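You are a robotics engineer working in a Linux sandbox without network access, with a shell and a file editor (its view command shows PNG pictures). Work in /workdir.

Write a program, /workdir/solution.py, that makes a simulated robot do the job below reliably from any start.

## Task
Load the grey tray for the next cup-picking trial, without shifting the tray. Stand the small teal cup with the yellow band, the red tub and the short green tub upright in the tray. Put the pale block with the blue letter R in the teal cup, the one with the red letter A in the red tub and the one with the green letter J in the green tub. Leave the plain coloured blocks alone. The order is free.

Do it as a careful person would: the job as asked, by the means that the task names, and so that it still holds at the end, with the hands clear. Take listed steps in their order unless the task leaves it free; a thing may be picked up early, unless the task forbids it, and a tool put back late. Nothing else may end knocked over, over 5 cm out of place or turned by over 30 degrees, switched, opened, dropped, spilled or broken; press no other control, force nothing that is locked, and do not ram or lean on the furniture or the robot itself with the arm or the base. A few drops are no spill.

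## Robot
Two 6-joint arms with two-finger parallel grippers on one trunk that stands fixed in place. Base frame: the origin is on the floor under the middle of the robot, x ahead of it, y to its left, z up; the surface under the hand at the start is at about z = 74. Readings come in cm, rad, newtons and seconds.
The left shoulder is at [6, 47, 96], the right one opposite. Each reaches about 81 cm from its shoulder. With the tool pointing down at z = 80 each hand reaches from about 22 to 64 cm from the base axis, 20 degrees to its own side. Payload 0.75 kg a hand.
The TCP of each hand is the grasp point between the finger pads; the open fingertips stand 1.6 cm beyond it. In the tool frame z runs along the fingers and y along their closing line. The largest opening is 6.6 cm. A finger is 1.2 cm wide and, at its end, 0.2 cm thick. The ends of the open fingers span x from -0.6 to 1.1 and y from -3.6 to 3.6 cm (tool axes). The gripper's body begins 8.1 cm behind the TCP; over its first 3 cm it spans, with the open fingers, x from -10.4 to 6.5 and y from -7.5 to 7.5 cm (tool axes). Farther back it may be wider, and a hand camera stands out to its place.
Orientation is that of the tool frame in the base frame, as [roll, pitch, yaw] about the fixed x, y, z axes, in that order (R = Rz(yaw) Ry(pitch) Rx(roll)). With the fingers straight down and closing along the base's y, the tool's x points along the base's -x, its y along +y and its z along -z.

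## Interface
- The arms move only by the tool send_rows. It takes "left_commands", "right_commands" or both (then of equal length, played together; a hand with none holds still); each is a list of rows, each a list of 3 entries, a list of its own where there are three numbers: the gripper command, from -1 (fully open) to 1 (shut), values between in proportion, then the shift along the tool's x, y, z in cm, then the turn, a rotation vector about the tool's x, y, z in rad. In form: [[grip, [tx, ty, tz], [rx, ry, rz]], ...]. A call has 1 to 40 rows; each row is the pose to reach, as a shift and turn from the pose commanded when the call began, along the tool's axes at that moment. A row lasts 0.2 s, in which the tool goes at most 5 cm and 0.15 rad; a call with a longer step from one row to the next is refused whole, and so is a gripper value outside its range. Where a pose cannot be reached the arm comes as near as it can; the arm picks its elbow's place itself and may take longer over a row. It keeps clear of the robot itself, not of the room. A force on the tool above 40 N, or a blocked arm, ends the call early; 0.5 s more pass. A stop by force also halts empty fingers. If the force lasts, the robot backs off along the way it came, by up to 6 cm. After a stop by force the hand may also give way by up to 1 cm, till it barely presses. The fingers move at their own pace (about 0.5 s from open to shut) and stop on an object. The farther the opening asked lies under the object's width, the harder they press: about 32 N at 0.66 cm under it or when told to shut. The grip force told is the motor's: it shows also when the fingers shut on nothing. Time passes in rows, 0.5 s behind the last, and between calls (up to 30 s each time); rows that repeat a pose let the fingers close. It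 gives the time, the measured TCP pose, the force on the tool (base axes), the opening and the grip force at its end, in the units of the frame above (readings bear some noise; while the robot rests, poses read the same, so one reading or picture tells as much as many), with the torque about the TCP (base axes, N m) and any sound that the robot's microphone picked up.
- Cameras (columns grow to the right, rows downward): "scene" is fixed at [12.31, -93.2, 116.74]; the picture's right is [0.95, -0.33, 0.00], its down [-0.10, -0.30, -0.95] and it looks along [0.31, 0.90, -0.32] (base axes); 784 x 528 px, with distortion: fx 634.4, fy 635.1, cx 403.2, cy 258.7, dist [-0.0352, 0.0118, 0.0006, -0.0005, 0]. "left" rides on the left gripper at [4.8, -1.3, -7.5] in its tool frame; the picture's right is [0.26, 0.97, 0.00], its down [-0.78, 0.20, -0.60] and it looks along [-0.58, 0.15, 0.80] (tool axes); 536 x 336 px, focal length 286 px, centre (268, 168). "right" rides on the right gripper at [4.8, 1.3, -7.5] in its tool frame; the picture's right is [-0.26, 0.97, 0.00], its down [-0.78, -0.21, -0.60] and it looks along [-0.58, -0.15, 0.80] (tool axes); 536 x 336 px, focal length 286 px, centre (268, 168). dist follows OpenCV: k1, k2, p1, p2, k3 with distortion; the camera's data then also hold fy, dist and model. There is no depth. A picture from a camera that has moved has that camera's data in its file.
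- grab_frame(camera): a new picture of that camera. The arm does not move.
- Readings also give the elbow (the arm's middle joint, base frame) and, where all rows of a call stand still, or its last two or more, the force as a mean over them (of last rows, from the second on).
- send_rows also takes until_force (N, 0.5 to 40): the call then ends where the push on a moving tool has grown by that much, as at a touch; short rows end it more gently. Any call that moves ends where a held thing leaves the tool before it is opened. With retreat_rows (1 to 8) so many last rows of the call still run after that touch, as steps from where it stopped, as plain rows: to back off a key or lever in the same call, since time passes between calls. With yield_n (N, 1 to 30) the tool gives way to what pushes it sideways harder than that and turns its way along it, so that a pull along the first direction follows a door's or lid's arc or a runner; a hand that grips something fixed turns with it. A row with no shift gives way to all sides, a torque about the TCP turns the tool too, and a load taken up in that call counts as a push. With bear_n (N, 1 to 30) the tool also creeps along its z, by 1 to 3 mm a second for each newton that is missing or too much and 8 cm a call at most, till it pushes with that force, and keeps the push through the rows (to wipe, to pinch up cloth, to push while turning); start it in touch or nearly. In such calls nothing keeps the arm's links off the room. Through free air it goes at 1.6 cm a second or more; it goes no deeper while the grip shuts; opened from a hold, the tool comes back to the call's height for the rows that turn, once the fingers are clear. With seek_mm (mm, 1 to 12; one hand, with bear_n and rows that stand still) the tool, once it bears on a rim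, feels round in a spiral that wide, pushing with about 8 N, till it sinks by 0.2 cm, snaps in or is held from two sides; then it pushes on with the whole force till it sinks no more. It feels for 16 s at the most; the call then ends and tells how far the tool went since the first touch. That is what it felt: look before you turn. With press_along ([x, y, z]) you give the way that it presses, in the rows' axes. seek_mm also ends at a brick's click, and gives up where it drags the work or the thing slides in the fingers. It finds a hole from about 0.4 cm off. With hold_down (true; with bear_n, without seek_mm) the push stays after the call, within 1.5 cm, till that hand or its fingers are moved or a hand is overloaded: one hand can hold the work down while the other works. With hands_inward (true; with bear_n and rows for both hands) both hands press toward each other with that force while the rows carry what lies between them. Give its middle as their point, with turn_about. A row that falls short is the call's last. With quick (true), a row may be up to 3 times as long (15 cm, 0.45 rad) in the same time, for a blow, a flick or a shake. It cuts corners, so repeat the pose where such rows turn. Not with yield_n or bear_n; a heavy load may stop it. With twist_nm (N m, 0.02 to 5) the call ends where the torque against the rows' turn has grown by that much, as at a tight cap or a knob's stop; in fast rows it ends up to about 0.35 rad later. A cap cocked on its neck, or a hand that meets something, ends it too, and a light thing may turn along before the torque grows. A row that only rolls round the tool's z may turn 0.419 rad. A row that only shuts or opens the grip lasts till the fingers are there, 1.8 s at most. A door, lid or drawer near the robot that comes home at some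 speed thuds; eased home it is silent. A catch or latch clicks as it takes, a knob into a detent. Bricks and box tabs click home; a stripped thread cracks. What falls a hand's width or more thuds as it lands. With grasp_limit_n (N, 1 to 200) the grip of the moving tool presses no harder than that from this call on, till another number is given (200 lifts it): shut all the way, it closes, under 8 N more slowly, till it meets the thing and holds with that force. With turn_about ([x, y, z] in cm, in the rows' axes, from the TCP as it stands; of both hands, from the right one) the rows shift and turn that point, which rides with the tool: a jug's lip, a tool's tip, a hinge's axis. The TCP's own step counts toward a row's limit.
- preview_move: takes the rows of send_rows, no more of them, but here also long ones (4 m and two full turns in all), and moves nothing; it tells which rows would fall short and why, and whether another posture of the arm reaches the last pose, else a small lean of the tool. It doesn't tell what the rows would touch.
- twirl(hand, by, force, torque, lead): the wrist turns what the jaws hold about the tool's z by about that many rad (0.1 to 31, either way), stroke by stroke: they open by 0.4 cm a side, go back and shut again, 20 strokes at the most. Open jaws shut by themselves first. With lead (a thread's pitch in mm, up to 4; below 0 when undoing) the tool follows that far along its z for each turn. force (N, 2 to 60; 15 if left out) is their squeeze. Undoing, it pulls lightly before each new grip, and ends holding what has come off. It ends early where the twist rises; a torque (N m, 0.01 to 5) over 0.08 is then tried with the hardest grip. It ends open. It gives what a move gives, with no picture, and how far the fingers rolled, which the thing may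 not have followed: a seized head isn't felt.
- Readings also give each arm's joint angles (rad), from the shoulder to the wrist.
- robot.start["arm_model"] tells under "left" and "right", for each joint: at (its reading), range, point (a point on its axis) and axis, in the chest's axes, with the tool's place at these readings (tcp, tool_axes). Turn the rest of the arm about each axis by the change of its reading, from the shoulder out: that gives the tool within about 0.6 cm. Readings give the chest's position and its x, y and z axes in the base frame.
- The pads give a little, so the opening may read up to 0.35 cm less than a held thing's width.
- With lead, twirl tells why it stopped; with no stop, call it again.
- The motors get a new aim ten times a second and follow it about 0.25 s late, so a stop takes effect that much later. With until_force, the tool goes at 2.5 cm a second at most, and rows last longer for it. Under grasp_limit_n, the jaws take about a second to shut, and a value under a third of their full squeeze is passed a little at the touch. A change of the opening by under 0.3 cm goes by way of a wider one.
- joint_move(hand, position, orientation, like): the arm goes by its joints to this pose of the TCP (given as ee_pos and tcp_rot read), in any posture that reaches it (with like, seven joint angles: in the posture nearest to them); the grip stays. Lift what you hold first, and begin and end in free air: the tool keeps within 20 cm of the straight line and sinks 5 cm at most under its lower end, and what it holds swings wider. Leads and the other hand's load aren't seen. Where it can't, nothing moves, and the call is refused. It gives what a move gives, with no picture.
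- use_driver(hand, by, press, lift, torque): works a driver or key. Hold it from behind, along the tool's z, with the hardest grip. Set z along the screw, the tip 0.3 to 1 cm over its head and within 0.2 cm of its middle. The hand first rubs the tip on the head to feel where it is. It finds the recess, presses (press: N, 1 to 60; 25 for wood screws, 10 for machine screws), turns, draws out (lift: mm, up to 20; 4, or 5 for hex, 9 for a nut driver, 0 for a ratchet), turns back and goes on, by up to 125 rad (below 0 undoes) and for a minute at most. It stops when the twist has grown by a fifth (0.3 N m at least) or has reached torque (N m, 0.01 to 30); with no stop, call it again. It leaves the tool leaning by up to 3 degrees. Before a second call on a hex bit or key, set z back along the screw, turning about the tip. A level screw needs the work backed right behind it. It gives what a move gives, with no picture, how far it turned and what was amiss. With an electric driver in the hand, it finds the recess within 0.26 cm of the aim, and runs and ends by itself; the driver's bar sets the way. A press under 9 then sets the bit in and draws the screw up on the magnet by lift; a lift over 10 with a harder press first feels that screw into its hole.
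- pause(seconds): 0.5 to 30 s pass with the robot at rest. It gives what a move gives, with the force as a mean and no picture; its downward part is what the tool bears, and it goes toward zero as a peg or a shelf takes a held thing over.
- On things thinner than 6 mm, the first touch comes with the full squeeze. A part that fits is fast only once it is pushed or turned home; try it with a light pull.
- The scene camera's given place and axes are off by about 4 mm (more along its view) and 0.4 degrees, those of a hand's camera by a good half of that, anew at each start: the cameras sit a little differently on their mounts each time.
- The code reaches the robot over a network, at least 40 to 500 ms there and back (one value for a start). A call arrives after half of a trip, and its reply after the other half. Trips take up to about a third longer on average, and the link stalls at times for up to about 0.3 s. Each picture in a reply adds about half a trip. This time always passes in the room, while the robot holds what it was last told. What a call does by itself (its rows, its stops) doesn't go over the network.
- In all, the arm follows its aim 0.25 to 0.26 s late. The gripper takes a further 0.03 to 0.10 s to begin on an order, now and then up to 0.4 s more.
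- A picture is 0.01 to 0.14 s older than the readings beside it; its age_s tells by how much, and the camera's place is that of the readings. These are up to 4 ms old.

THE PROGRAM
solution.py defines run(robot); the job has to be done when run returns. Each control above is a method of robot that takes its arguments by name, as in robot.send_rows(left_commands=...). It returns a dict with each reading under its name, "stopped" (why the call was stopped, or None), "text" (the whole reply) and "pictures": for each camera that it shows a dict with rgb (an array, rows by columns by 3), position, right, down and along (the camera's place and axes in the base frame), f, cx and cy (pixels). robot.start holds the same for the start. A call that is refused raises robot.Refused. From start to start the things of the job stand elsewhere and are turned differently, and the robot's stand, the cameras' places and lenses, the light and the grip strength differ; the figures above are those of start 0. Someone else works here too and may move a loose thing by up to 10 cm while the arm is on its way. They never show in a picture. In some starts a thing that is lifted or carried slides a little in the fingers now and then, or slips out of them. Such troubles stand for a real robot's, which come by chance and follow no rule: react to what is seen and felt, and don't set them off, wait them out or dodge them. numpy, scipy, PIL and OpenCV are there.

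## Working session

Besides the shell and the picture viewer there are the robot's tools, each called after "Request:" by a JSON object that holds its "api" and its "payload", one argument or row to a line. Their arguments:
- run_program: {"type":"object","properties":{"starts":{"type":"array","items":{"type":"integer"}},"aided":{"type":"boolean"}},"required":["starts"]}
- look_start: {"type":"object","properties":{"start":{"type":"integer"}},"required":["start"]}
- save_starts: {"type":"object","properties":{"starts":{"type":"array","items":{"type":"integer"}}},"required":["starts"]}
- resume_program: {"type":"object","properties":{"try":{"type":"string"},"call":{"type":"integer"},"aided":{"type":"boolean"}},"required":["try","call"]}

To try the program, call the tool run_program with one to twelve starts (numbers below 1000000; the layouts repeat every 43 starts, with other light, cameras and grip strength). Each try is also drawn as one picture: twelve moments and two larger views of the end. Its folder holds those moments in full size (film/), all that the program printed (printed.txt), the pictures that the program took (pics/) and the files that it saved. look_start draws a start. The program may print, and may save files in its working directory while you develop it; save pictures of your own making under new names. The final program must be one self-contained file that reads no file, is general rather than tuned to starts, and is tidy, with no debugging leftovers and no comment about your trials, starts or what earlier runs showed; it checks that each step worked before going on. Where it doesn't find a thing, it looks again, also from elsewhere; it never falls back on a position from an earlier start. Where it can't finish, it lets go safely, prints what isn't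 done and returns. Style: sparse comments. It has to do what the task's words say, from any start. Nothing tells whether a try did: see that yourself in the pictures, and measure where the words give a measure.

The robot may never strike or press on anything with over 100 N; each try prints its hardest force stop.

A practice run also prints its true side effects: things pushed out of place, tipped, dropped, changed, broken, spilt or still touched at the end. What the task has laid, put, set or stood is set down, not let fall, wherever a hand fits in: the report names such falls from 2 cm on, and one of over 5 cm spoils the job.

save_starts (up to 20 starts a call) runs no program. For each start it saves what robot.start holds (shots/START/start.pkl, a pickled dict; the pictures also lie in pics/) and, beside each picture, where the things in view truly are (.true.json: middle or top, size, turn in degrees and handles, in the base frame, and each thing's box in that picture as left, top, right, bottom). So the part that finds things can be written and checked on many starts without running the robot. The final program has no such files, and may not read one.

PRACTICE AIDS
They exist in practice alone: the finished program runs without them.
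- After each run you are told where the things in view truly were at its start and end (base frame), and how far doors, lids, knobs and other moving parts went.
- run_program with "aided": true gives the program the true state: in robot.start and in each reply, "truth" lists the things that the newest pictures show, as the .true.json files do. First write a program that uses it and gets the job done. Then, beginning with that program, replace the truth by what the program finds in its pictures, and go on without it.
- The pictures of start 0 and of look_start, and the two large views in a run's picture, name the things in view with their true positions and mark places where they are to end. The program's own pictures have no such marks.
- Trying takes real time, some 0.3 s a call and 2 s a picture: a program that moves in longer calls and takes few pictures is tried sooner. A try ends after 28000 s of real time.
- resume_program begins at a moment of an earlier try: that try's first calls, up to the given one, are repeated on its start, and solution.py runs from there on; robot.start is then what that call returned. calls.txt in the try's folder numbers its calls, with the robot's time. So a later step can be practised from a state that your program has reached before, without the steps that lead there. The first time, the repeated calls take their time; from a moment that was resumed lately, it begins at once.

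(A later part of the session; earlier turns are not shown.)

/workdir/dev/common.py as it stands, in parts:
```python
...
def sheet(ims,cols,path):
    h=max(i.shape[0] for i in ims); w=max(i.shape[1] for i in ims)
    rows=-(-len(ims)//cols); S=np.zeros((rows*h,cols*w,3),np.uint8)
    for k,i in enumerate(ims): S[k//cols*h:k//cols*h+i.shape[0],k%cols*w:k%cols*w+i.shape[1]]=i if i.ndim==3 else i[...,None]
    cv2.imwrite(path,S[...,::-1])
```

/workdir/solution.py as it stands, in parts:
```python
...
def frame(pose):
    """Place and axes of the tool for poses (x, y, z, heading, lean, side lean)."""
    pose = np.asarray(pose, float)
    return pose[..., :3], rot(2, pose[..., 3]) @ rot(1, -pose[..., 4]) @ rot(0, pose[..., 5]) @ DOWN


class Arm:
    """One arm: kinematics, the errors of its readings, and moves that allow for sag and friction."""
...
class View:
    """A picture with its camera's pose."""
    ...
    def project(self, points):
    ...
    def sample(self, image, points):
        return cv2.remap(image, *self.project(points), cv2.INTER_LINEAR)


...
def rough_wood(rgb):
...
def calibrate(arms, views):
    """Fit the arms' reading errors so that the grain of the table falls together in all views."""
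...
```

```bash
cd /workdir/dev; cat > e7.py <<'E'
import sys,time; sys.path.insert(0,'..')
from solution import *
from common import sheet
import pickle,glob
log=pickle.load(open(sorted(glob.glob('../runs/*_start0/log.pkl'))[-1],'rb'))
ims=[]
for k,ax in ((2,1),(4,1),(6,0)):
    tag,pose,gap,f,g=log[k]; v=View(f); p,R=frame(pose); S=36
    a=np.arange(-7,7,1/S); z=np.arange(-13,3,1/S)
    Z,A=np.meshgrid(z,a,indexing='ij'); X=p+Z[...,None]*R[:,2]+A[...,None]*R[:,ax]
    im=cv2.remap(v.rgb,*v.project(X),cv2.INTER_CUBIC); im=(255*(im/255.)**0.5).astype(np.uint8)
    for t in range(0,im.shape[0],S):
        for u in range(0,im.shape[1],S): cv2.circle(im,(u,t),1,(255,0,255),-1)
    cv2.circle(im,(7*S,13*S),4,(255,0,0),1); ims.append(im); print(gap)
ims+= [cv2.resize((255*(log[k][4]['rgb']/255.)**0.6).astype(np.uint8),(504,316)) for k in (0,2,4)]
sheet(ims,3,'../pics/a.png')
E
python3 e7.py
```

```text
3.4
0.0
3.4
```

View /workdir/pics/a.png

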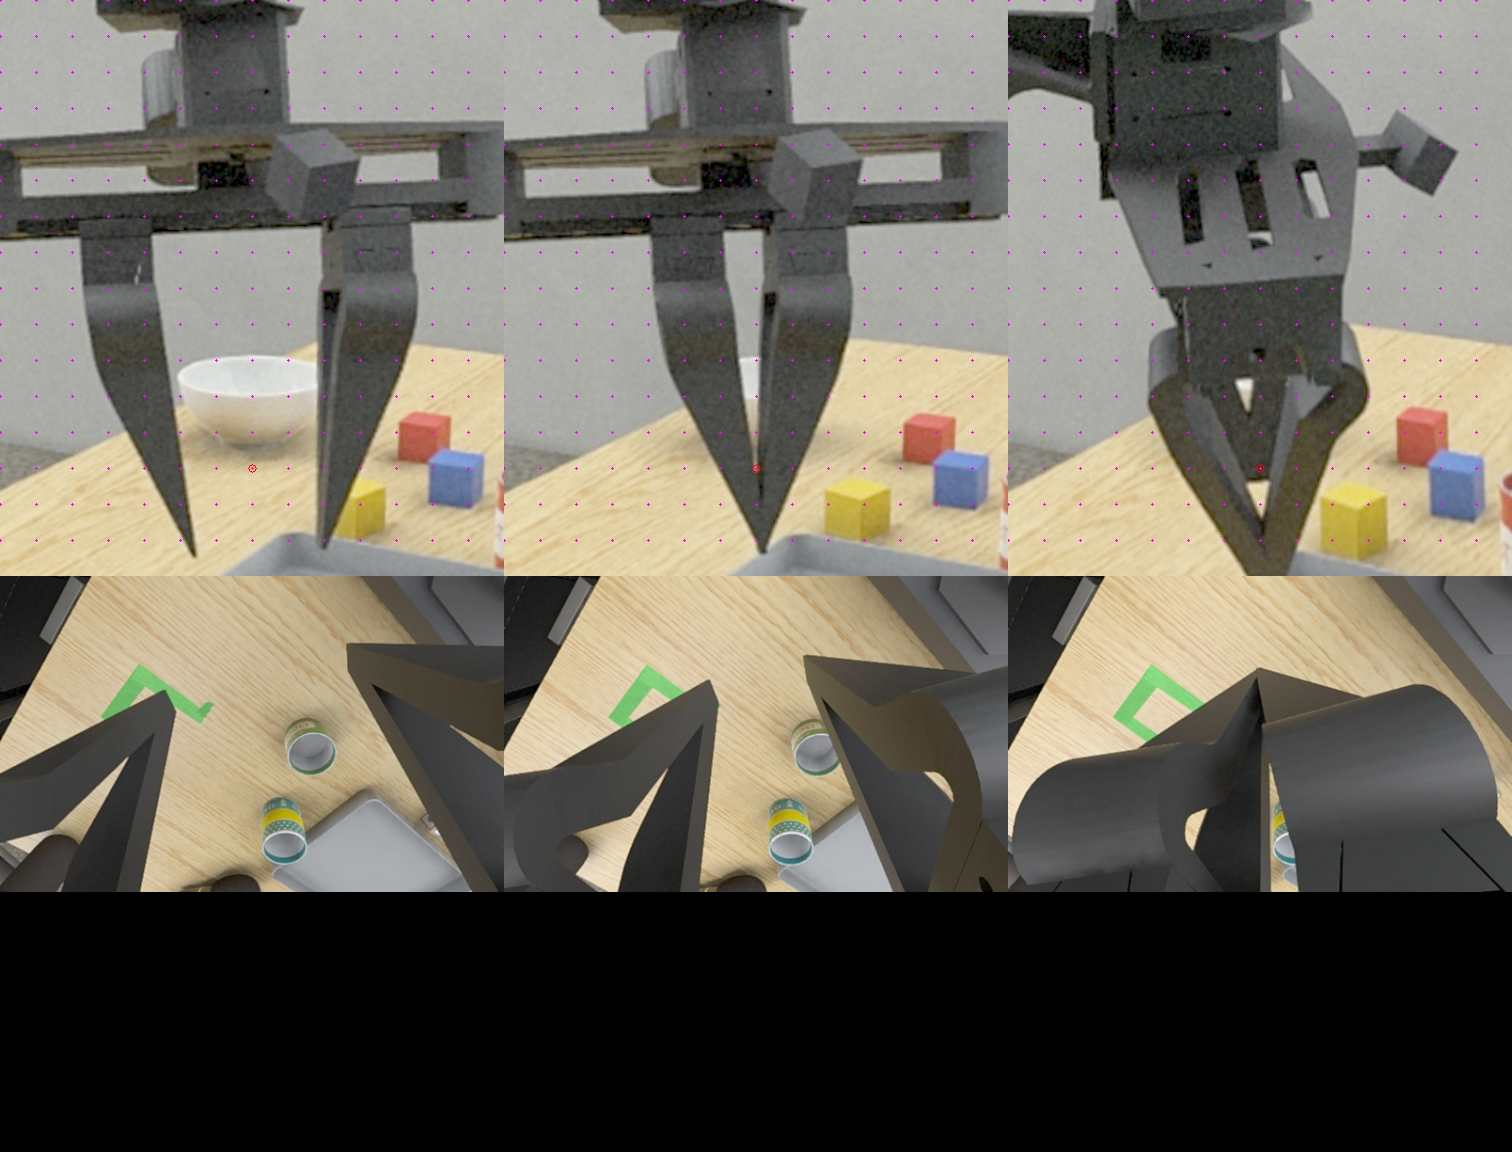

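```bash
cd /workdir/dev; cat > e8.py <<'E'
import sys,time; sys.path.insert(0,'..')
from solution import *
from common import sheet
import pickle,glob,json,warnings
warnings.simplefilter('ignore')
np.set_printoptions(precision=2,suppress=True,linewidth=200)
ims=[]
for s in (0,2,12):
    run=f'003_start{s}'
    log=[l for l in pickle.load(open(f'../runs/{run}/log.pkl','rb')) if l[0]!='scene']
    R,t=pickle.load(open(f'/tmp/P_{run}.pkl','rb')); V=[]
    for k,(h,r,f) in enumerate(log):
        v=View(f['pictures'][h]); v.eye,v.axes=t[k],R[k]; V.append(v)
    print(s,[np.median(v.rgb[rough_wood(v.rgb)],0).astype(int).tolist() for v in V[::3]])
    if s==12: continue
    for x in log[-1][2]['truth']:
        if x['name'] not in ('small cup','red tomato tub','green bean tub'): continue
        a=np.radians(x['yaw'])+np.linspace(0,2*np.pi,520); z=np.arange(82.6,73.5,-0.04); Z,A=np.meshgrid(z,a,indexing='ij')
        out=[]
        for rad,sg in ((3.3,1),(3.12,-1)):
            N=np.stack([np.cos(A),np.sin(A),0*A],-1); X=N*rad+[*x['centre'][:2],0]; X[...,2]=Z; L=[]
            for v in V:
                d=v.eye-X; dn=np.linalg.norm(d,axis=-1); im=v.sample(v.rgb,X).astype(np.float32)
                im[(sg*(d*N).sum(-1)/dn<0.3)|(dn>45)|(v.sample(cv2.erode((cv2.medianBlur(v.rgb,9).max(2)>50).astype(np.uint8),np.ones((5,5))),X)==0)]=np.nan; L.append(im)
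            out.append(np.nan_to_num(np.nanmedian(L,0)).astype(np.uint8))
        im=np.concatenate([out[0],out[1][:130]]); im[15::25,:8]=(255,0,255); ims.append(im)
sheet(ims,3,'../pics/a.png')
for s in range(20):
    d=pickle.load(open(f'../shots/{s}/start.pkl','rb'))
    print(s,[(np.median(p['rgb'][rough_wood(p['rgb'])],0).astype(int).tolist()) for p in d['pictures'].values()],end='; ' if s%2==0 else '\n')
E
python3 e8.py
```

```text
0 [[198, 167, 112], [189, 160, 108], [205, 174, 116], [167, 140, 93], [199, 169, 114], [192, 164, 113], [166, 140, 94], [202, 174, 126], [179, 152, 103], [188, 160, 110], [187, 161, 110]]
2 [[205, 165, 106], [199, 160, 102], [184, 148, 94], [172, 138, 85], [198, 159, 101], [197, 158, 103], [191, 153, 99], [199, 160, 105], [198, 159, 104], [184, 148, 97], [185, 148, 96]]
12 [[202, 164, 104], [205, 167, 106], [221, 180, 115], [189, 154, 97], [199, 164, 106], [200, 164, 106], [216, 176, 111], [218, 179, 114], [212, 172, 108], [233, 191, 124], [207, 170, 112]]
0 [[180, 154, 97], [177, 152, 104], [192, 163, 109]]; 1 [[193, 158, 96], [172, 143, 98], [205, 171, 111]]
2 [[214, 173, 108], [211, 170, 111], [193, 155, 98]]; 3 [[216, 172, 114], [209, 174, 115], [221, 181, 119]]
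4 [[160, 133, 85], [182, 155, 105], [167, 141, 92]]; 5 [[190, 151, 91], [200, 157, 96], [216, 173, 106]]
6 [[169, 139, 86], [189, 156, 100], [155, 126, 79]]; 7 [[189, 151, 93], [176, 145, 93], [158, 132, 83]]
8 [[170, 138, 83], [187, 152, 96], [172, 137, 83]]; 9 [[203, 166, 104], [212, 175, 111], [184, 149, 95]]
10 [[207, 177, 121], [201, 174, 126], [197, 175, 127]]; 11 [[211, 165, 100], [177, 145, 93], [193, 155, 99]]
12 [[225, 190, 122], [213, 174, 112], [205, 167, 107]]; 13 [[194, 158, 97], [192, 155, 103], [172, 141, 90]]
14 [[164, 127, 75], [194, 157, 100], [150, 119, 75]]; 15 [[167, 138, 92], [176, 157, 114], [182, 142, 95]]
16 [[216, 177, 113], [222, 184, 122], [187, 149, 93]]; 17 [[185, 143, 86], [194, 156, 95], [190, 155, 96]]
18 [[186, 158, 106], [208, 187, 138], [178, 152, 107]]; 19 [[162, 137, 88], [154, 135, 89], [161, 139, 92]]
```

View /workdir/pics/a.png

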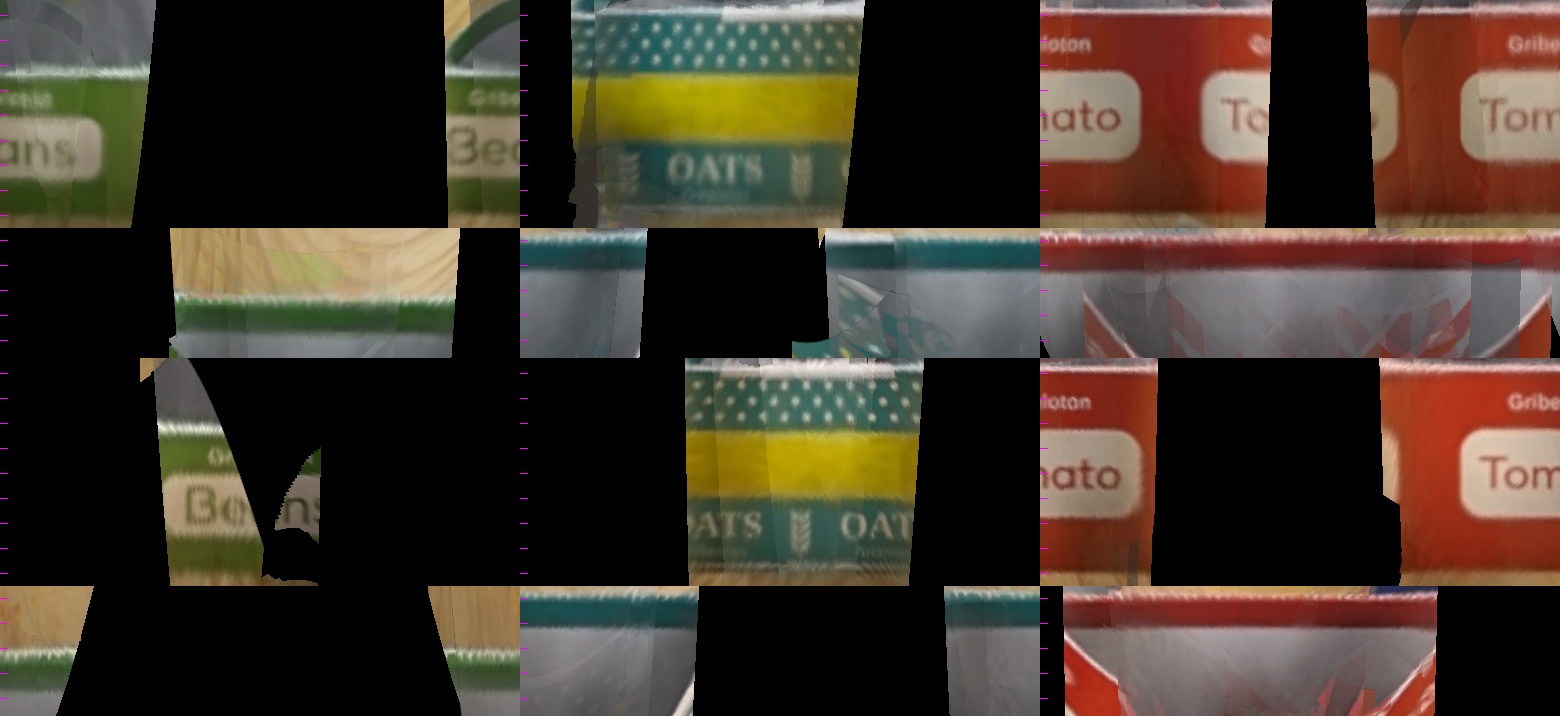

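```bash
cd /workdir/dev; cat > e9.py <<'E'
import sys,time; sys.path.insert(0,'..')
from solution import *
from common import sheet
import pickle,glob
np.set_printoptions(precision=2,suppress=True,linewidth=200)
class Rb: pass
def finger(par,gap,side):
    x0,x1,t0,zt,xa,xb,zi,inn,out,z2,xa2,xb2,in2,out2=par
    pts=[]
    for z,xs,ys in ((zt,(x0,x1),(0,t0)),(zi,(xa,xb),(inn,out)),(z2,(xa2,xb2),(in2,out2)),(-7.6,(-2.2,2.2),(in2,out2))):
        pts+=[[x,side*(gap/2+y),z] for x in xs for y in ys]
    return np.array(pts)
def mask(par,gap,mount,pic,sc=1):
    m=np.zeros((336,536),np.uint8)
    for side in (1,-1):
        c=(finger(par,gap,side)-mount[0])@mount[1]; c[:,2]=np.maximum(c[:,2],0.3)
        uv=c[:,:2]/c[:,2:]*pic['f']+[267.5,167.5]
        cv2.fillConvexPoly(m,cv2.convexHull((uv*16).astype(np.int32)),255,cv2.LINE_AA,4)
    return m
D=[]
for s in (0,2,12):
    rb=Rb(); rb.start=pickle.load(open(f'../shots/{s}/start.pkl','rb'))
    arms=[Arm(rb,'left'),Arm(rb,'right')]
    log=[l for l in pickle.load(open(f'../runs/003_start{s}/log.pkl','rb')) if l[0]!='scene']
    V=[View(f['pictures'][h],arms[h=='right']) for h,r,f in log]
    try: er=pickle.load(open(f'/tmp/err{s}.pkl','rb'))
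    except: calibrate(arms,V[::2]); er=[a.errors for a in arms]; pickle.dump(er,open(f'/tmp/err{s}.pkl','wb'))
    for a,e in zip(arms,er):
        mount=(a.mount[0]+e[9:12],Rotation.from_rotvec(e[12:]).as_matrix()@a.mount[1])
        mx=np.percentile([v.rgb[...,0] for v in V if v.arm is a],80,axis=0)
        D.append((6.6,mount,V[0].picture,mx<85)); print(e[9:12])
        if s==0 and a.name=='right':
            for l in pickle.load(open('../runs/006_start0/log.pkl','rb'))[1:5]: D.append((l[2],mount,l[4],l[4]['rgb'][...,0]<75))
par=np.array([-0.6,0.6,0.2,1.6,-2.6,2.6,-3.6,0.45,2.35,-5.7,-2.6,2.6,0.6,2.45])
def cost(p):
    c=0
    for gap,mount,pic,dark in D:
        m=mask(p,gap,mount,pic)/255.; c+=((1-m)*dark)[:230,20:-20].sum()+(m*~dark)[:230,20:-20].sum()
    return c
c=cost(par); print(c)
for step in (0.2,0.1,0.05,0.05,0.025):
  for rep in range(2):
    for k in (0,1,2,3,5,6,7,8,9,11,12,13,4):
        for d in (step,-step):
            q=par.copy(); q[k]+=d; c2=cost(q)
            if c2<c: par,c=q,c2; break
print(par,c)
ims=[]
for gap,mount,pic,dark in D[:9]:
    m=mask(par,gap,mount,pic); im=np.repeat((~dark*150+60).astype(np.uint8)[...,None],3,2); im[cv2.Canny(m,100,200)>0]=(255,0,0); ims.append(im)
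sheet(ims,3,'../pics/a.png')
E
python3 e9.py
```

```text
[-0.18  0.11 -0.05]
[-0.25 -0.23  0.13]
[-0.11  0.05  0.34]
[ 0.15 -0.04 -0.36]
[ 0.31 -0.04  0.05]
[-0.25  0.    0.49]
123484.68235294115
[-0.1   0.7   0.3   1.6  -2.62  1.77 -3.8   0.8   3.2  -6.02 -2.6   2.55  0.8   2.65] 80791.13333333333
```

View /workdir/pics/a.png

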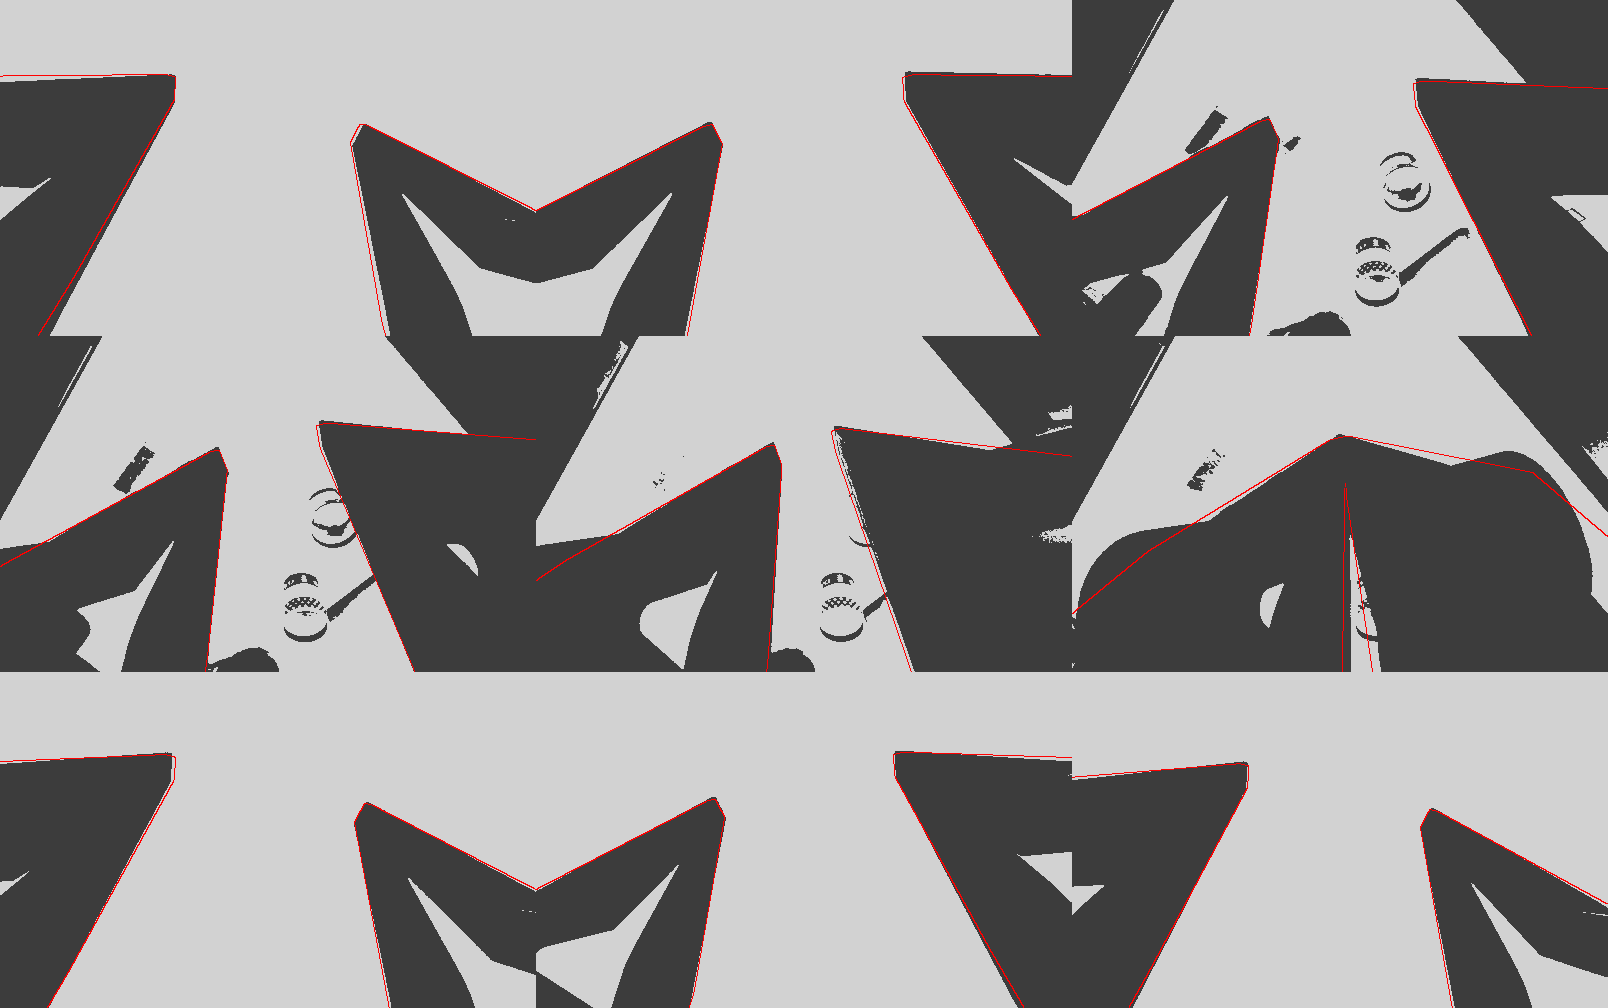

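```bash
cd /workdir && ls && cat src/a_head.py src/b_arm.py
```

```text
dev
pics
runs
shots
solution.py
src
start0
"""Stand three cups in the grey tray, each with its letter block inside. Lengths in cm, angles in rad."""
import cv2
import numpy as np
from scipy import ndimage
from scipy.optimize import least_squares
from scipy.spatial.distance import cdist
from scipy.spatial.transform import Rotation

TABLE = 74.0
MAX_GAP = 6.6
DOWN = np.diag([-1.0, 1.0, -1.0])


class Trouble(Exception):
    """A step did not go as planned."""


def rot(axis, angle):
    """Rotation matrices about axis 0, 1 or 2."""
    angle = np.asarray(angle, float)
    i, j = (axis + 1) % 3, (axis + 2) % 3
    R = np.zeros(angle.shape + (3, 3))
    R[..., axis, axis] = 1
    R[..., i, i] = R[..., j, j] = np.cos(angle)
    R[..., j, i], R[..., i, j] = np.sin(angle), -np.sin(angle)
    return R


def wrap(angle):
    return (angle + np.pi) % (2 * np.pi) - np.pi


def frame(pose):
    """Place and axes of the tool for poses (x, y, z, heading, lean, side lean)."""
    pose = np.asarray(pose, float)
    return pose[..., :3], rot(2, pose[..., 3]) @ rot(1, -pose[..., 4]) @ rot(0, pose[..., 5]) @ DOWN


class Arm:
    """One arm: kinematics, the errors of its readings, and moves that allow for sag and friction."""

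    PLAY = np.array([0.002, 0.015, 0.006, 0.002, 0.0025, 0.004])
    LOW = np.array([-2.9, -1.4, 0.33, -2.6, 0.2, -2.85])
    HIGH = np.array([2.9, 1.38, 2.8, 2.6, 2.08, 2.85])

    def __init__(self, robot, name):
        self.robot, self.name, self.side = robot, name, 1 if name == "left" else -1
        model = robot.start["arm_model"][name]
        points = np.array([model["point"][k] for k in (1, 3, 5)] + [model["tcp"]])
        self.shoulder = points[0] + robot.start["chest position"]
        self.links = np.linalg.norm(np.diff(points, axis=0), axis=1)
        self.errors = np.zeros(15)
        self.play = np.zeros(6)
        self.opening = MAX_GAP
        self.read(robot.start)
        p, R = self.forward(self.joints)
        eye, axes = camera_frame(robot.start["pictures"][name])
        self.mount = R.T @ (eye - p), R.T @ axes

    def forward(self, q):
        upper, fore, hand = self.links
        swing, elbow = rot(2, q[..., 0]), rot(1, q[..., 1] + q[..., 2])
        wrist = upper * (swing @ rot(1, q[..., 1]))[..., 2] + fore * (swing @ elbow)[..., 2]
        R = swing @ elbow @ rot(2, q[..., 3]) @ rot(1, q[..., 4]) @ rot(2, q[..., 5])
        return self.shoulder + wrist + hand * R[..., 2], R

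    def inverse(self, p, R):
        upper, fore, hand = self.links
        w = p - hand * R[..., 2] - self.shoulder
        swing = np.arctan2(w[..., 1], w[..., 0])
        bend = np.arccos(np.clip(((w * w).sum(-1) - upper ** 2 - fore ** 2) / (2 * upper * fore), -1, 1))
        lift = np.arctan2(np.hypot(w[..., 0], w[..., 1]), w[..., 2])
        lift = lift - np.arctan2(fore * np.sin(bend), upper + fore * np.cos(bend))
        M = rot(1, -lift - bend) @ rot(2, -swing) @ R
        return np.stack([swing, lift, bend, np.arctan2(M[..., 1, 2], M[..., 0, 2]),
                         np.arccos(np.clip(M[..., 2, 2], -1, 1)), np.arctan2(M[..., 2, 1], -M[..., 2, 0])], -1)

    def tool(self, q):
        """Where the tool truly is at these joint readings."""
        p, R = self.forward(q + self.errors[:6])
        return p + self.errors[6:9], R

    def camera(self, q):
        p, R = self.tool(q)
        twist = Rotation.from_rotvec(self.errors[12:]).as_matrix()
        return p + R @ (self.mount[0] + self.errors[9:12]), R @ twist @ self.mount[1]

    def joints_for(self, poses):
        p, R = frame(poses)
        return self.inverse(p - self.errors[6:9], R) - self.errors[:6]

    def reaches(self, poses):
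        q = self.joints_for(poses)
        true_bend = q[..., 2] + self.errors[2]
        return ((q > self.LOW) & (q < self.HIGH)).all(-1) & (true_bend > self.LOW[2])

    def bearing(self, xy):
        return np.arctan2(xy[..., 1] - self.shoulder[1], xy[..., 0] - self.shoulder[0])

    def unwound(self, poses):
        """The same poses, each heading counted from the way the arm points."""
        poses = np.array(poses, float)
        bearing = self.bearing(poses)
        poses[..., 3] = bearing + wrap(poses[..., 3] - bearing)
        return poses

    @property
    def pose(self):
        p, R = self.tool(self.joints)
        heading, pitch, side = Rotation.from_matrix(R @ DOWN).as_euler("ZYX")
        return self.unwound([*p, heading, -pitch, side])

    def read(self, reply):
        R = Rotation.from_euler("xyz", reply[self.name + "_tcp_rot"]).as_matrix()
        self.joints = self.inverse(np.array(reply[self.name + "_ee_pos"], float), R)
        self.gap = reply[self.name + "_finger_gap"]

    @staticmethod
    def sag(q):
        upper, fore = np.sin(q[..., 1]), np.sin(q[..., 1] + q[..., 2])
        lag = np.zeros(q.shape)
        lag[..., 1], lag[..., 2] = -0.020 * upper - 0.0125 * fore, -0.0073 * fore
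        return lag

    def send(self, path, **options):
        """Play joint readings as rows, each joint led by its sag and by the play of its friction."""
        play, last, aims = self.play, self.joints, []
        for q in path:
            play = np.clip(play + 6 * (q - last), -self.PLAY, self.PLAY)
            aims.append(q + self.sag(q) + play)
            last = q
        p0, R0 = self.forward(self.joints + self.sag(self.joints) + self.play)
        p, R = self.forward(np.array(aims))
        turns = Rotation.from_matrix(R0.T @ R).as_rotvec()
        grip = float(np.clip(1 - 2 * self.opening / MAX_GAP, -1, 1))
        rows = [[grip, shift.tolist(), turn.tolist()] for shift, turn in zip((p - p0) @ R0, turns)]
        reply = self.robot.send_rows(**{self.name + "_commands": rows}, **options)
        self.read(reply)
        self.play = np.clip(aims[-1] - self.joints - self.sag(self.joints), -self.PLAY, self.PLAY)
        if reply["stopped"]:
            self.play = np.zeros(6)
        return reply["stopped"]

    def move(self, *poses, speed=3.5, **options):
        """Go through the poses in straight lines; speed in cm a row. Returns why it stopped, if it did."""
        knots = np.array([self.pose] + [self.unwound(pose) for pose in poses])
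        steps = np.diff(knots, axis=0)
        rows = np.maximum(np.linalg.norm(steps[:, :3], axis=1) / speed, np.linalg.norm(steps[:, 3:], axis=1) / 0.11)
        marks = np.r_[0, np.cumsum(rows + 1e-6)]
        count = int(np.ceil(marks[-1])) + 2
        pace = np.minimum(np.minimum(np.arange(1, count + 1), np.arange(count, 0, -1)), 3.0)
        along = np.cumsum(pace) / pace.sum() * marks[-1]
        path = self.joints_for(np.stack([np.interp(along, marks, knot) for knot in knots.T], -1))
        path = np.r_[path, path[-1:]]
        for part in np.array_split(path, int(np.ceil(len(path) / 26))):
            stopped = self.send(part, **options)
            if stopped:
                return stopped
        return None

    def grip(self, opening, rows=3):
        self.opening = opening
        return self.send([self.joints] * rows)
```

```bash
cd /workdir && cat src/c_view.py && cat dev/build.sh dev/common.py && ls dev runs && cat dev/x1.py
```

```text
def camera_frame(picture):
    u, _, vt = np.linalg.svd(np.array([picture[k] for k in ("right", "down", "along")], float).T)
    return np.array(picture["position"], float), u @ vt


class View:
    """A picture with its camera's pose."""

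    def __init__(self, picture, arm=None):
        self.picture, self.rgb, self.arm = picture, np.asarray(picture["rgb"]), arm
        self.eye, self.axes = camera_frame(picture)
        if arm:
            R = self.axes @ arm.mount[1].T
            self.joints, self.gap = arm.inverse(self.eye - R @ arm.mount[0], R), arm.gap
            self.place()

    def place(self):
        self.eye, self.axes = self.arm.camera(self.joints)

    def project(self, points):
        pic = self.picture
        c = (points - self.eye) @ self.axes
        depth = np.maximum(c[..., 2], 1e-3)
        x, y = np.clip(c[..., 0] / depth, -1.5, 1.5), np.clip(c[..., 1] / depth, -1.5, 1.5)
        if pic.get("dist") is not None:
            k1, k2, p1, p2, k3 = pic["dist"]
            r2 = x * x + y * y
            s = 1 + r2 * (k1 + r2 * (k2 + r2 * k3))
            x, y = x * s + 2 * p1 * x * y + p2 * (r2 + 2 * x * x), y * s + p1 * (r2 + 2 * y * y) + 2 * p2 * x * y
        u, v = pic["f"] * x + pic["cx"] - 0.5, pic.get("fy", pic["f"]) * y + pic["cy"] - 0.5
        return np.where(c[..., 2] > 1, u, -99).astype(np.float32), v.astype(np.float32)

    def sample(self, image, points):
        return cv2.remap(image, *self.project(points), cv2.INTER_LINEAR)


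def plane(xs, ys, z):
    x, y = np.meshgrid(xs, ys, indexing="ij")
    return np.stack([x, y, np.full(x.shape, z)], -1)


def rough_wood(rgb):
    smooth = cv2.GaussianBlur(rgb.astype(np.float32), (0, 0), 1.5) + 3
    a, b = np.log(smooth[..., 0] / smooth[..., 1]), np.log(smooth[..., 1] / smooth[..., 2])
    wood = (a > 0.03) & (a < 0.45) & (b > 0.15) & (b < 0.85) & (smooth[..., 1] > 60)
    if wood.sum() < 500:
        return wood
    return ((abs(a - np.median(a[wood])) < 0.13) & (abs(b - np.median(b[wood])) < 0.22)
            & (smooth[..., 1] > 0.55 * np.median(smooth[..., 1][wood])))


def grain(view, scale=11, half=28):
    """Features of the wood grain, found in a view from above: rays, places and descriptors."""
    middle = view.eye + view.axes[:, 2] * (TABLE - view.eye[2]) / view.axes[2, 2]
    ticks = np.arange(-half, half, 1 / scale)
    points = plane(middle[0] + ticks, middle[1] + ticks, TABLE)
    wood = cv2.morphologyEx(rough_wood(view.rgb).astype(np.uint8), cv2.MORPH_CLOSE, np.ones((3, 3)))
    wood = view.sample(cv2.erode(wood, np.ones((9, 9)), borderValue=0), points)
    wood[np.linalg.norm(points - view.eye, axis=-1) > 58] = 0
    grey = view.sample(view.rgb.astype(np.float32) @ np.float32([0.2, 0.4, 0.4]), points) * wood
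    mean = cv2.GaussianBlur(grey, (0, 0), 9) / (cv2.GaussianBlur(wood.astype(np.float32), (0, 0), 9) + 1e-3)
    detail = np.clip(128 + 700.0 * wood * (grey / (mean + 1) - 1), 0, 255).astype(np.uint8)
    sift = cv2.SIFT_create(1500, contrastThreshold=0.015, edgeThreshold=25)
    keys, descriptors = sift.detectAndCompute(detail, cv2.erode(wood, np.ones((5, 5))))
    if len(keys) < 20:
        return None
    places = middle[:2] - half + (np.array([key.pt[::-1] for key in keys]) - 0.25) / scale
    rays = (np.c_[places, np.full(len(places), TABLE)] - view.eye) @ view.axes
    return rays / rays[:, 2:], places, descriptors / np.linalg.norm(descriptors, axis=1, keepdims=True)


def match(first, second, gate):
    """Pairs of rays that show the same spots of grain."""
    unlike = np.where(cdist(first[1], second[1]) < gate, 1 - first[2] @ second[2].T, 1.0)
    two = np.partition(unlike, 1, axis=1)
    i = np.flatnonzero(two[:, 0] < 0.66 * two[:, 1])
    j = unlike[i].argmin(1)
    if len(i) < 12:
        return None
    _, fits = cv2.findHomography(first[1][i], second[1][j], cv2.RANSAC, 0.15)
    keep = np.random.default_rng(0).permutation(np.flatnonzero(fits))[:60]
    return (first[0][i[keep]], second[0][j[keep]]) if len(keep) >= 12 else None


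def calibrate(arms, views):
    """Fit the arms' reading errors so that the grain of the table falls together in all views."""
    spread = np.r_[0.02, 0.008, 0.008, 0.06, 0.06, 0.06, [0.3] * 3, [0.25] * 3, [0.005] * 3]
    ties = np.zeros(len(views))
    for gate in (11, 3):
        features = [grain(view) for view in views]
        pairs = [(i, j, match(features[i], features[j], gate))
                 for i in range(len(views)) for j in range(i) if features[i] and features[j]]
        pairs = [(i, j, rays) for i, j, rays in pairs if rays]
        if not pairs:
            break
        index = np.concatenate([np.tile([i, j], (len(rays[0]), 1)) for i, j, rays in pairs])
        rays = np.concatenate([np.stack(rays, 1) for _, _, rays in pairs])

        def misfit(x):
            for arm, errors in zip(arms, x.reshape(len(arms), -1)):
                arm.errors = errors * spread
            for view in views:
                view.place()
            eyes = np.array([view.eye for view in views])[index]
            ways = np.einsum("nkij,nkj->nki", np.array([view.axes for view in views])[index], rays)
            depth = (TABLE - eyes[..., 2:]) / ways[..., 2:]
            spots = (eyes + ways * depth)[..., :2]
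            return (spots[:, 0] - spots[:, 1]) * 280 / np.linalg.norm(depth, axis=1)

        x = np.concatenate([arm.errors / spread for arm in arms])
        for tolerance in (30, 8, 3, 1.5, 1, 1, 1):
            miss = misfit(x)
            weight = 0.3 / (1 + (miss * miss).sum(1, keepdims=True) / tolerance ** 2)
            x = least_squares(lambda y: np.r_[(misfit(y) * weight).ravel(), y], x, method="lm", max_nfev=70).x
        good = np.linalg.norm(misfit(x), axis=1) < 1.5
        ties = np.bincount(index[good].ravel(), minlength=len(views))
    return ties


#!/bin/bash
# build.sh [extra file]: joins the parts into ../solution.py
cd /workdir/src; cat [a-y]_*.py "$@" > ../solution.py
import numpy as np, cv2, pickle, json
from scipy.spatial.transform import Rotation as Rot
def camR(p): 
    R=np.array([p['right'],p['down'],p['along']],float).T
    u,s,vt=np.linalg.svd(R); return u@vt
def proj(p,X,R=None,t=None):
    R=camR(p) if R is None else R; t=np.array(p['position']) if t is None else t
    c=(np.asarray(X,float)-t)@R
    x=c[...,0]/c[...,2]; y=c[...,1]/c[...,2]
    if p.get('dist') is not None:
        k1,k2,p1,p2,k3=p['dist']; r2=x*x+y*y; s=1+k1*r2+k2*r2*r2+k3*r2**3
        x,y=x*s+2*p1*x*y+p2*(r2+2*x*x), y*s+p1*(r2+2*y*y)+2*p2*x*y
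    uv=np.stack([p['f']*x+p['cx'],p.get('fy',p['f'])*y+p['cy']],-1)
    uv[c[...,2]<1]=np.nan
    return uv
def outlines(th):
    out=[]
    for t in th:
        if 'centre' not in t or 'size' not in t: continue
        c=np.array(t['centre']); s=np.array(t['size']); a=np.radians(t['yaw'])
        if 'tub' in t['name'] or 'cup' in t['name']:
            u=np.linspace(0,2*np.pi,40)
            for z in (-1,1): out.append(c+np.stack([np.cos(u)*s[0]/2,np.sin(u)*s[0]/2,0*u+z*s[2]/2],1))
        elif 'block' in t['name'] or 'tray' in t['name']:
            Rz=Rot.from_euler('z',a).as_matrix()
            for z in (-1,1):
                q=np.array([[1,1,z],[1,-1,z],[-1,-1,z],[-1,1,z],[1,1,z]])*s/2
                q=np.concatenate([np.linspace(q[i],q[i+1],8) for i in range(4)])
                out.append(c+q@Rz.T)
    return out
def draw(im,p,curves,col=(255,0,255),R=None,t=None,sc=1):
    for X in curves:
        uv=proj(p,X,R,t)
        for a,b in zip(uv[:-1],uv[1:]):
            if np.isfinite(a).all() and np.isfinite(b).all() and abs(a).max()<3000 and abs(b).max()<3000:
                cv2.line(im,tuple((a*sc*16).astype(int)),tuple((b*sc*16).astype(int)),col,1,cv2.LINE_AA,4)
    return im
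def sheet(ims,cols,path):
    h=max(i.shape[0] for i in ims); w=max(i.shape[1] for i in ims)
    rows=-(-len(ims)//cols); S=np.zeros((rows*h,cols*w,3),np.uint8)
    for k,i in enumerate(ims): S[k//cols*h:k//cols*h+i.shape[0],k%cols*w:k%cols*w+i.shape[1]]=i if i.ndim==3 else i[...,None]
    cv2.imwrite(path,S[...,::-1])
dev:
anchor.py
ba.py
ba2.py
build.sh
common.py
e1.py
e2.py
e3.py
e4.py
e5.py
e6.py
e7.py
e8.py
e9.py
kin.py
kin2.py
tools_dump.py
x1.py

runs:
002_start0
003_start0
003_start12
003_start2
004_start0
005_start0
005_start12
005_start2
005_start48
006_start0
import pickle
def run(robot):
    arm=Arm(robot,'right'); log=[]
    def shot(tag):
        f=robot.grab_frame(camera='scene')['pictures']['scene']; g=robot.grab_frame(camera='right')['pictures']['right']
        log.append((tag,arm.pose,arm.gap,f,g))
    def go(p,**k):
        s=arm.move(p,**k); print(np.round(arm.pose-arm.unwound(p),2),s)
    go([30,-60,104,1.08,-0.26,0])
    for g in (6.6,5.0,3.4,2.0,0):
        arm.grip(g,5); shot('x')
    arm.grip(3.4,5)
    go([30,-60,104,1.08-0.785,-0.18,0.18]); shot('d')
    go([30,-60,104,1.08-1.571,0,0.26]); shot('y')
    pickle.dump(log,open('log.pkl','wb'))
```

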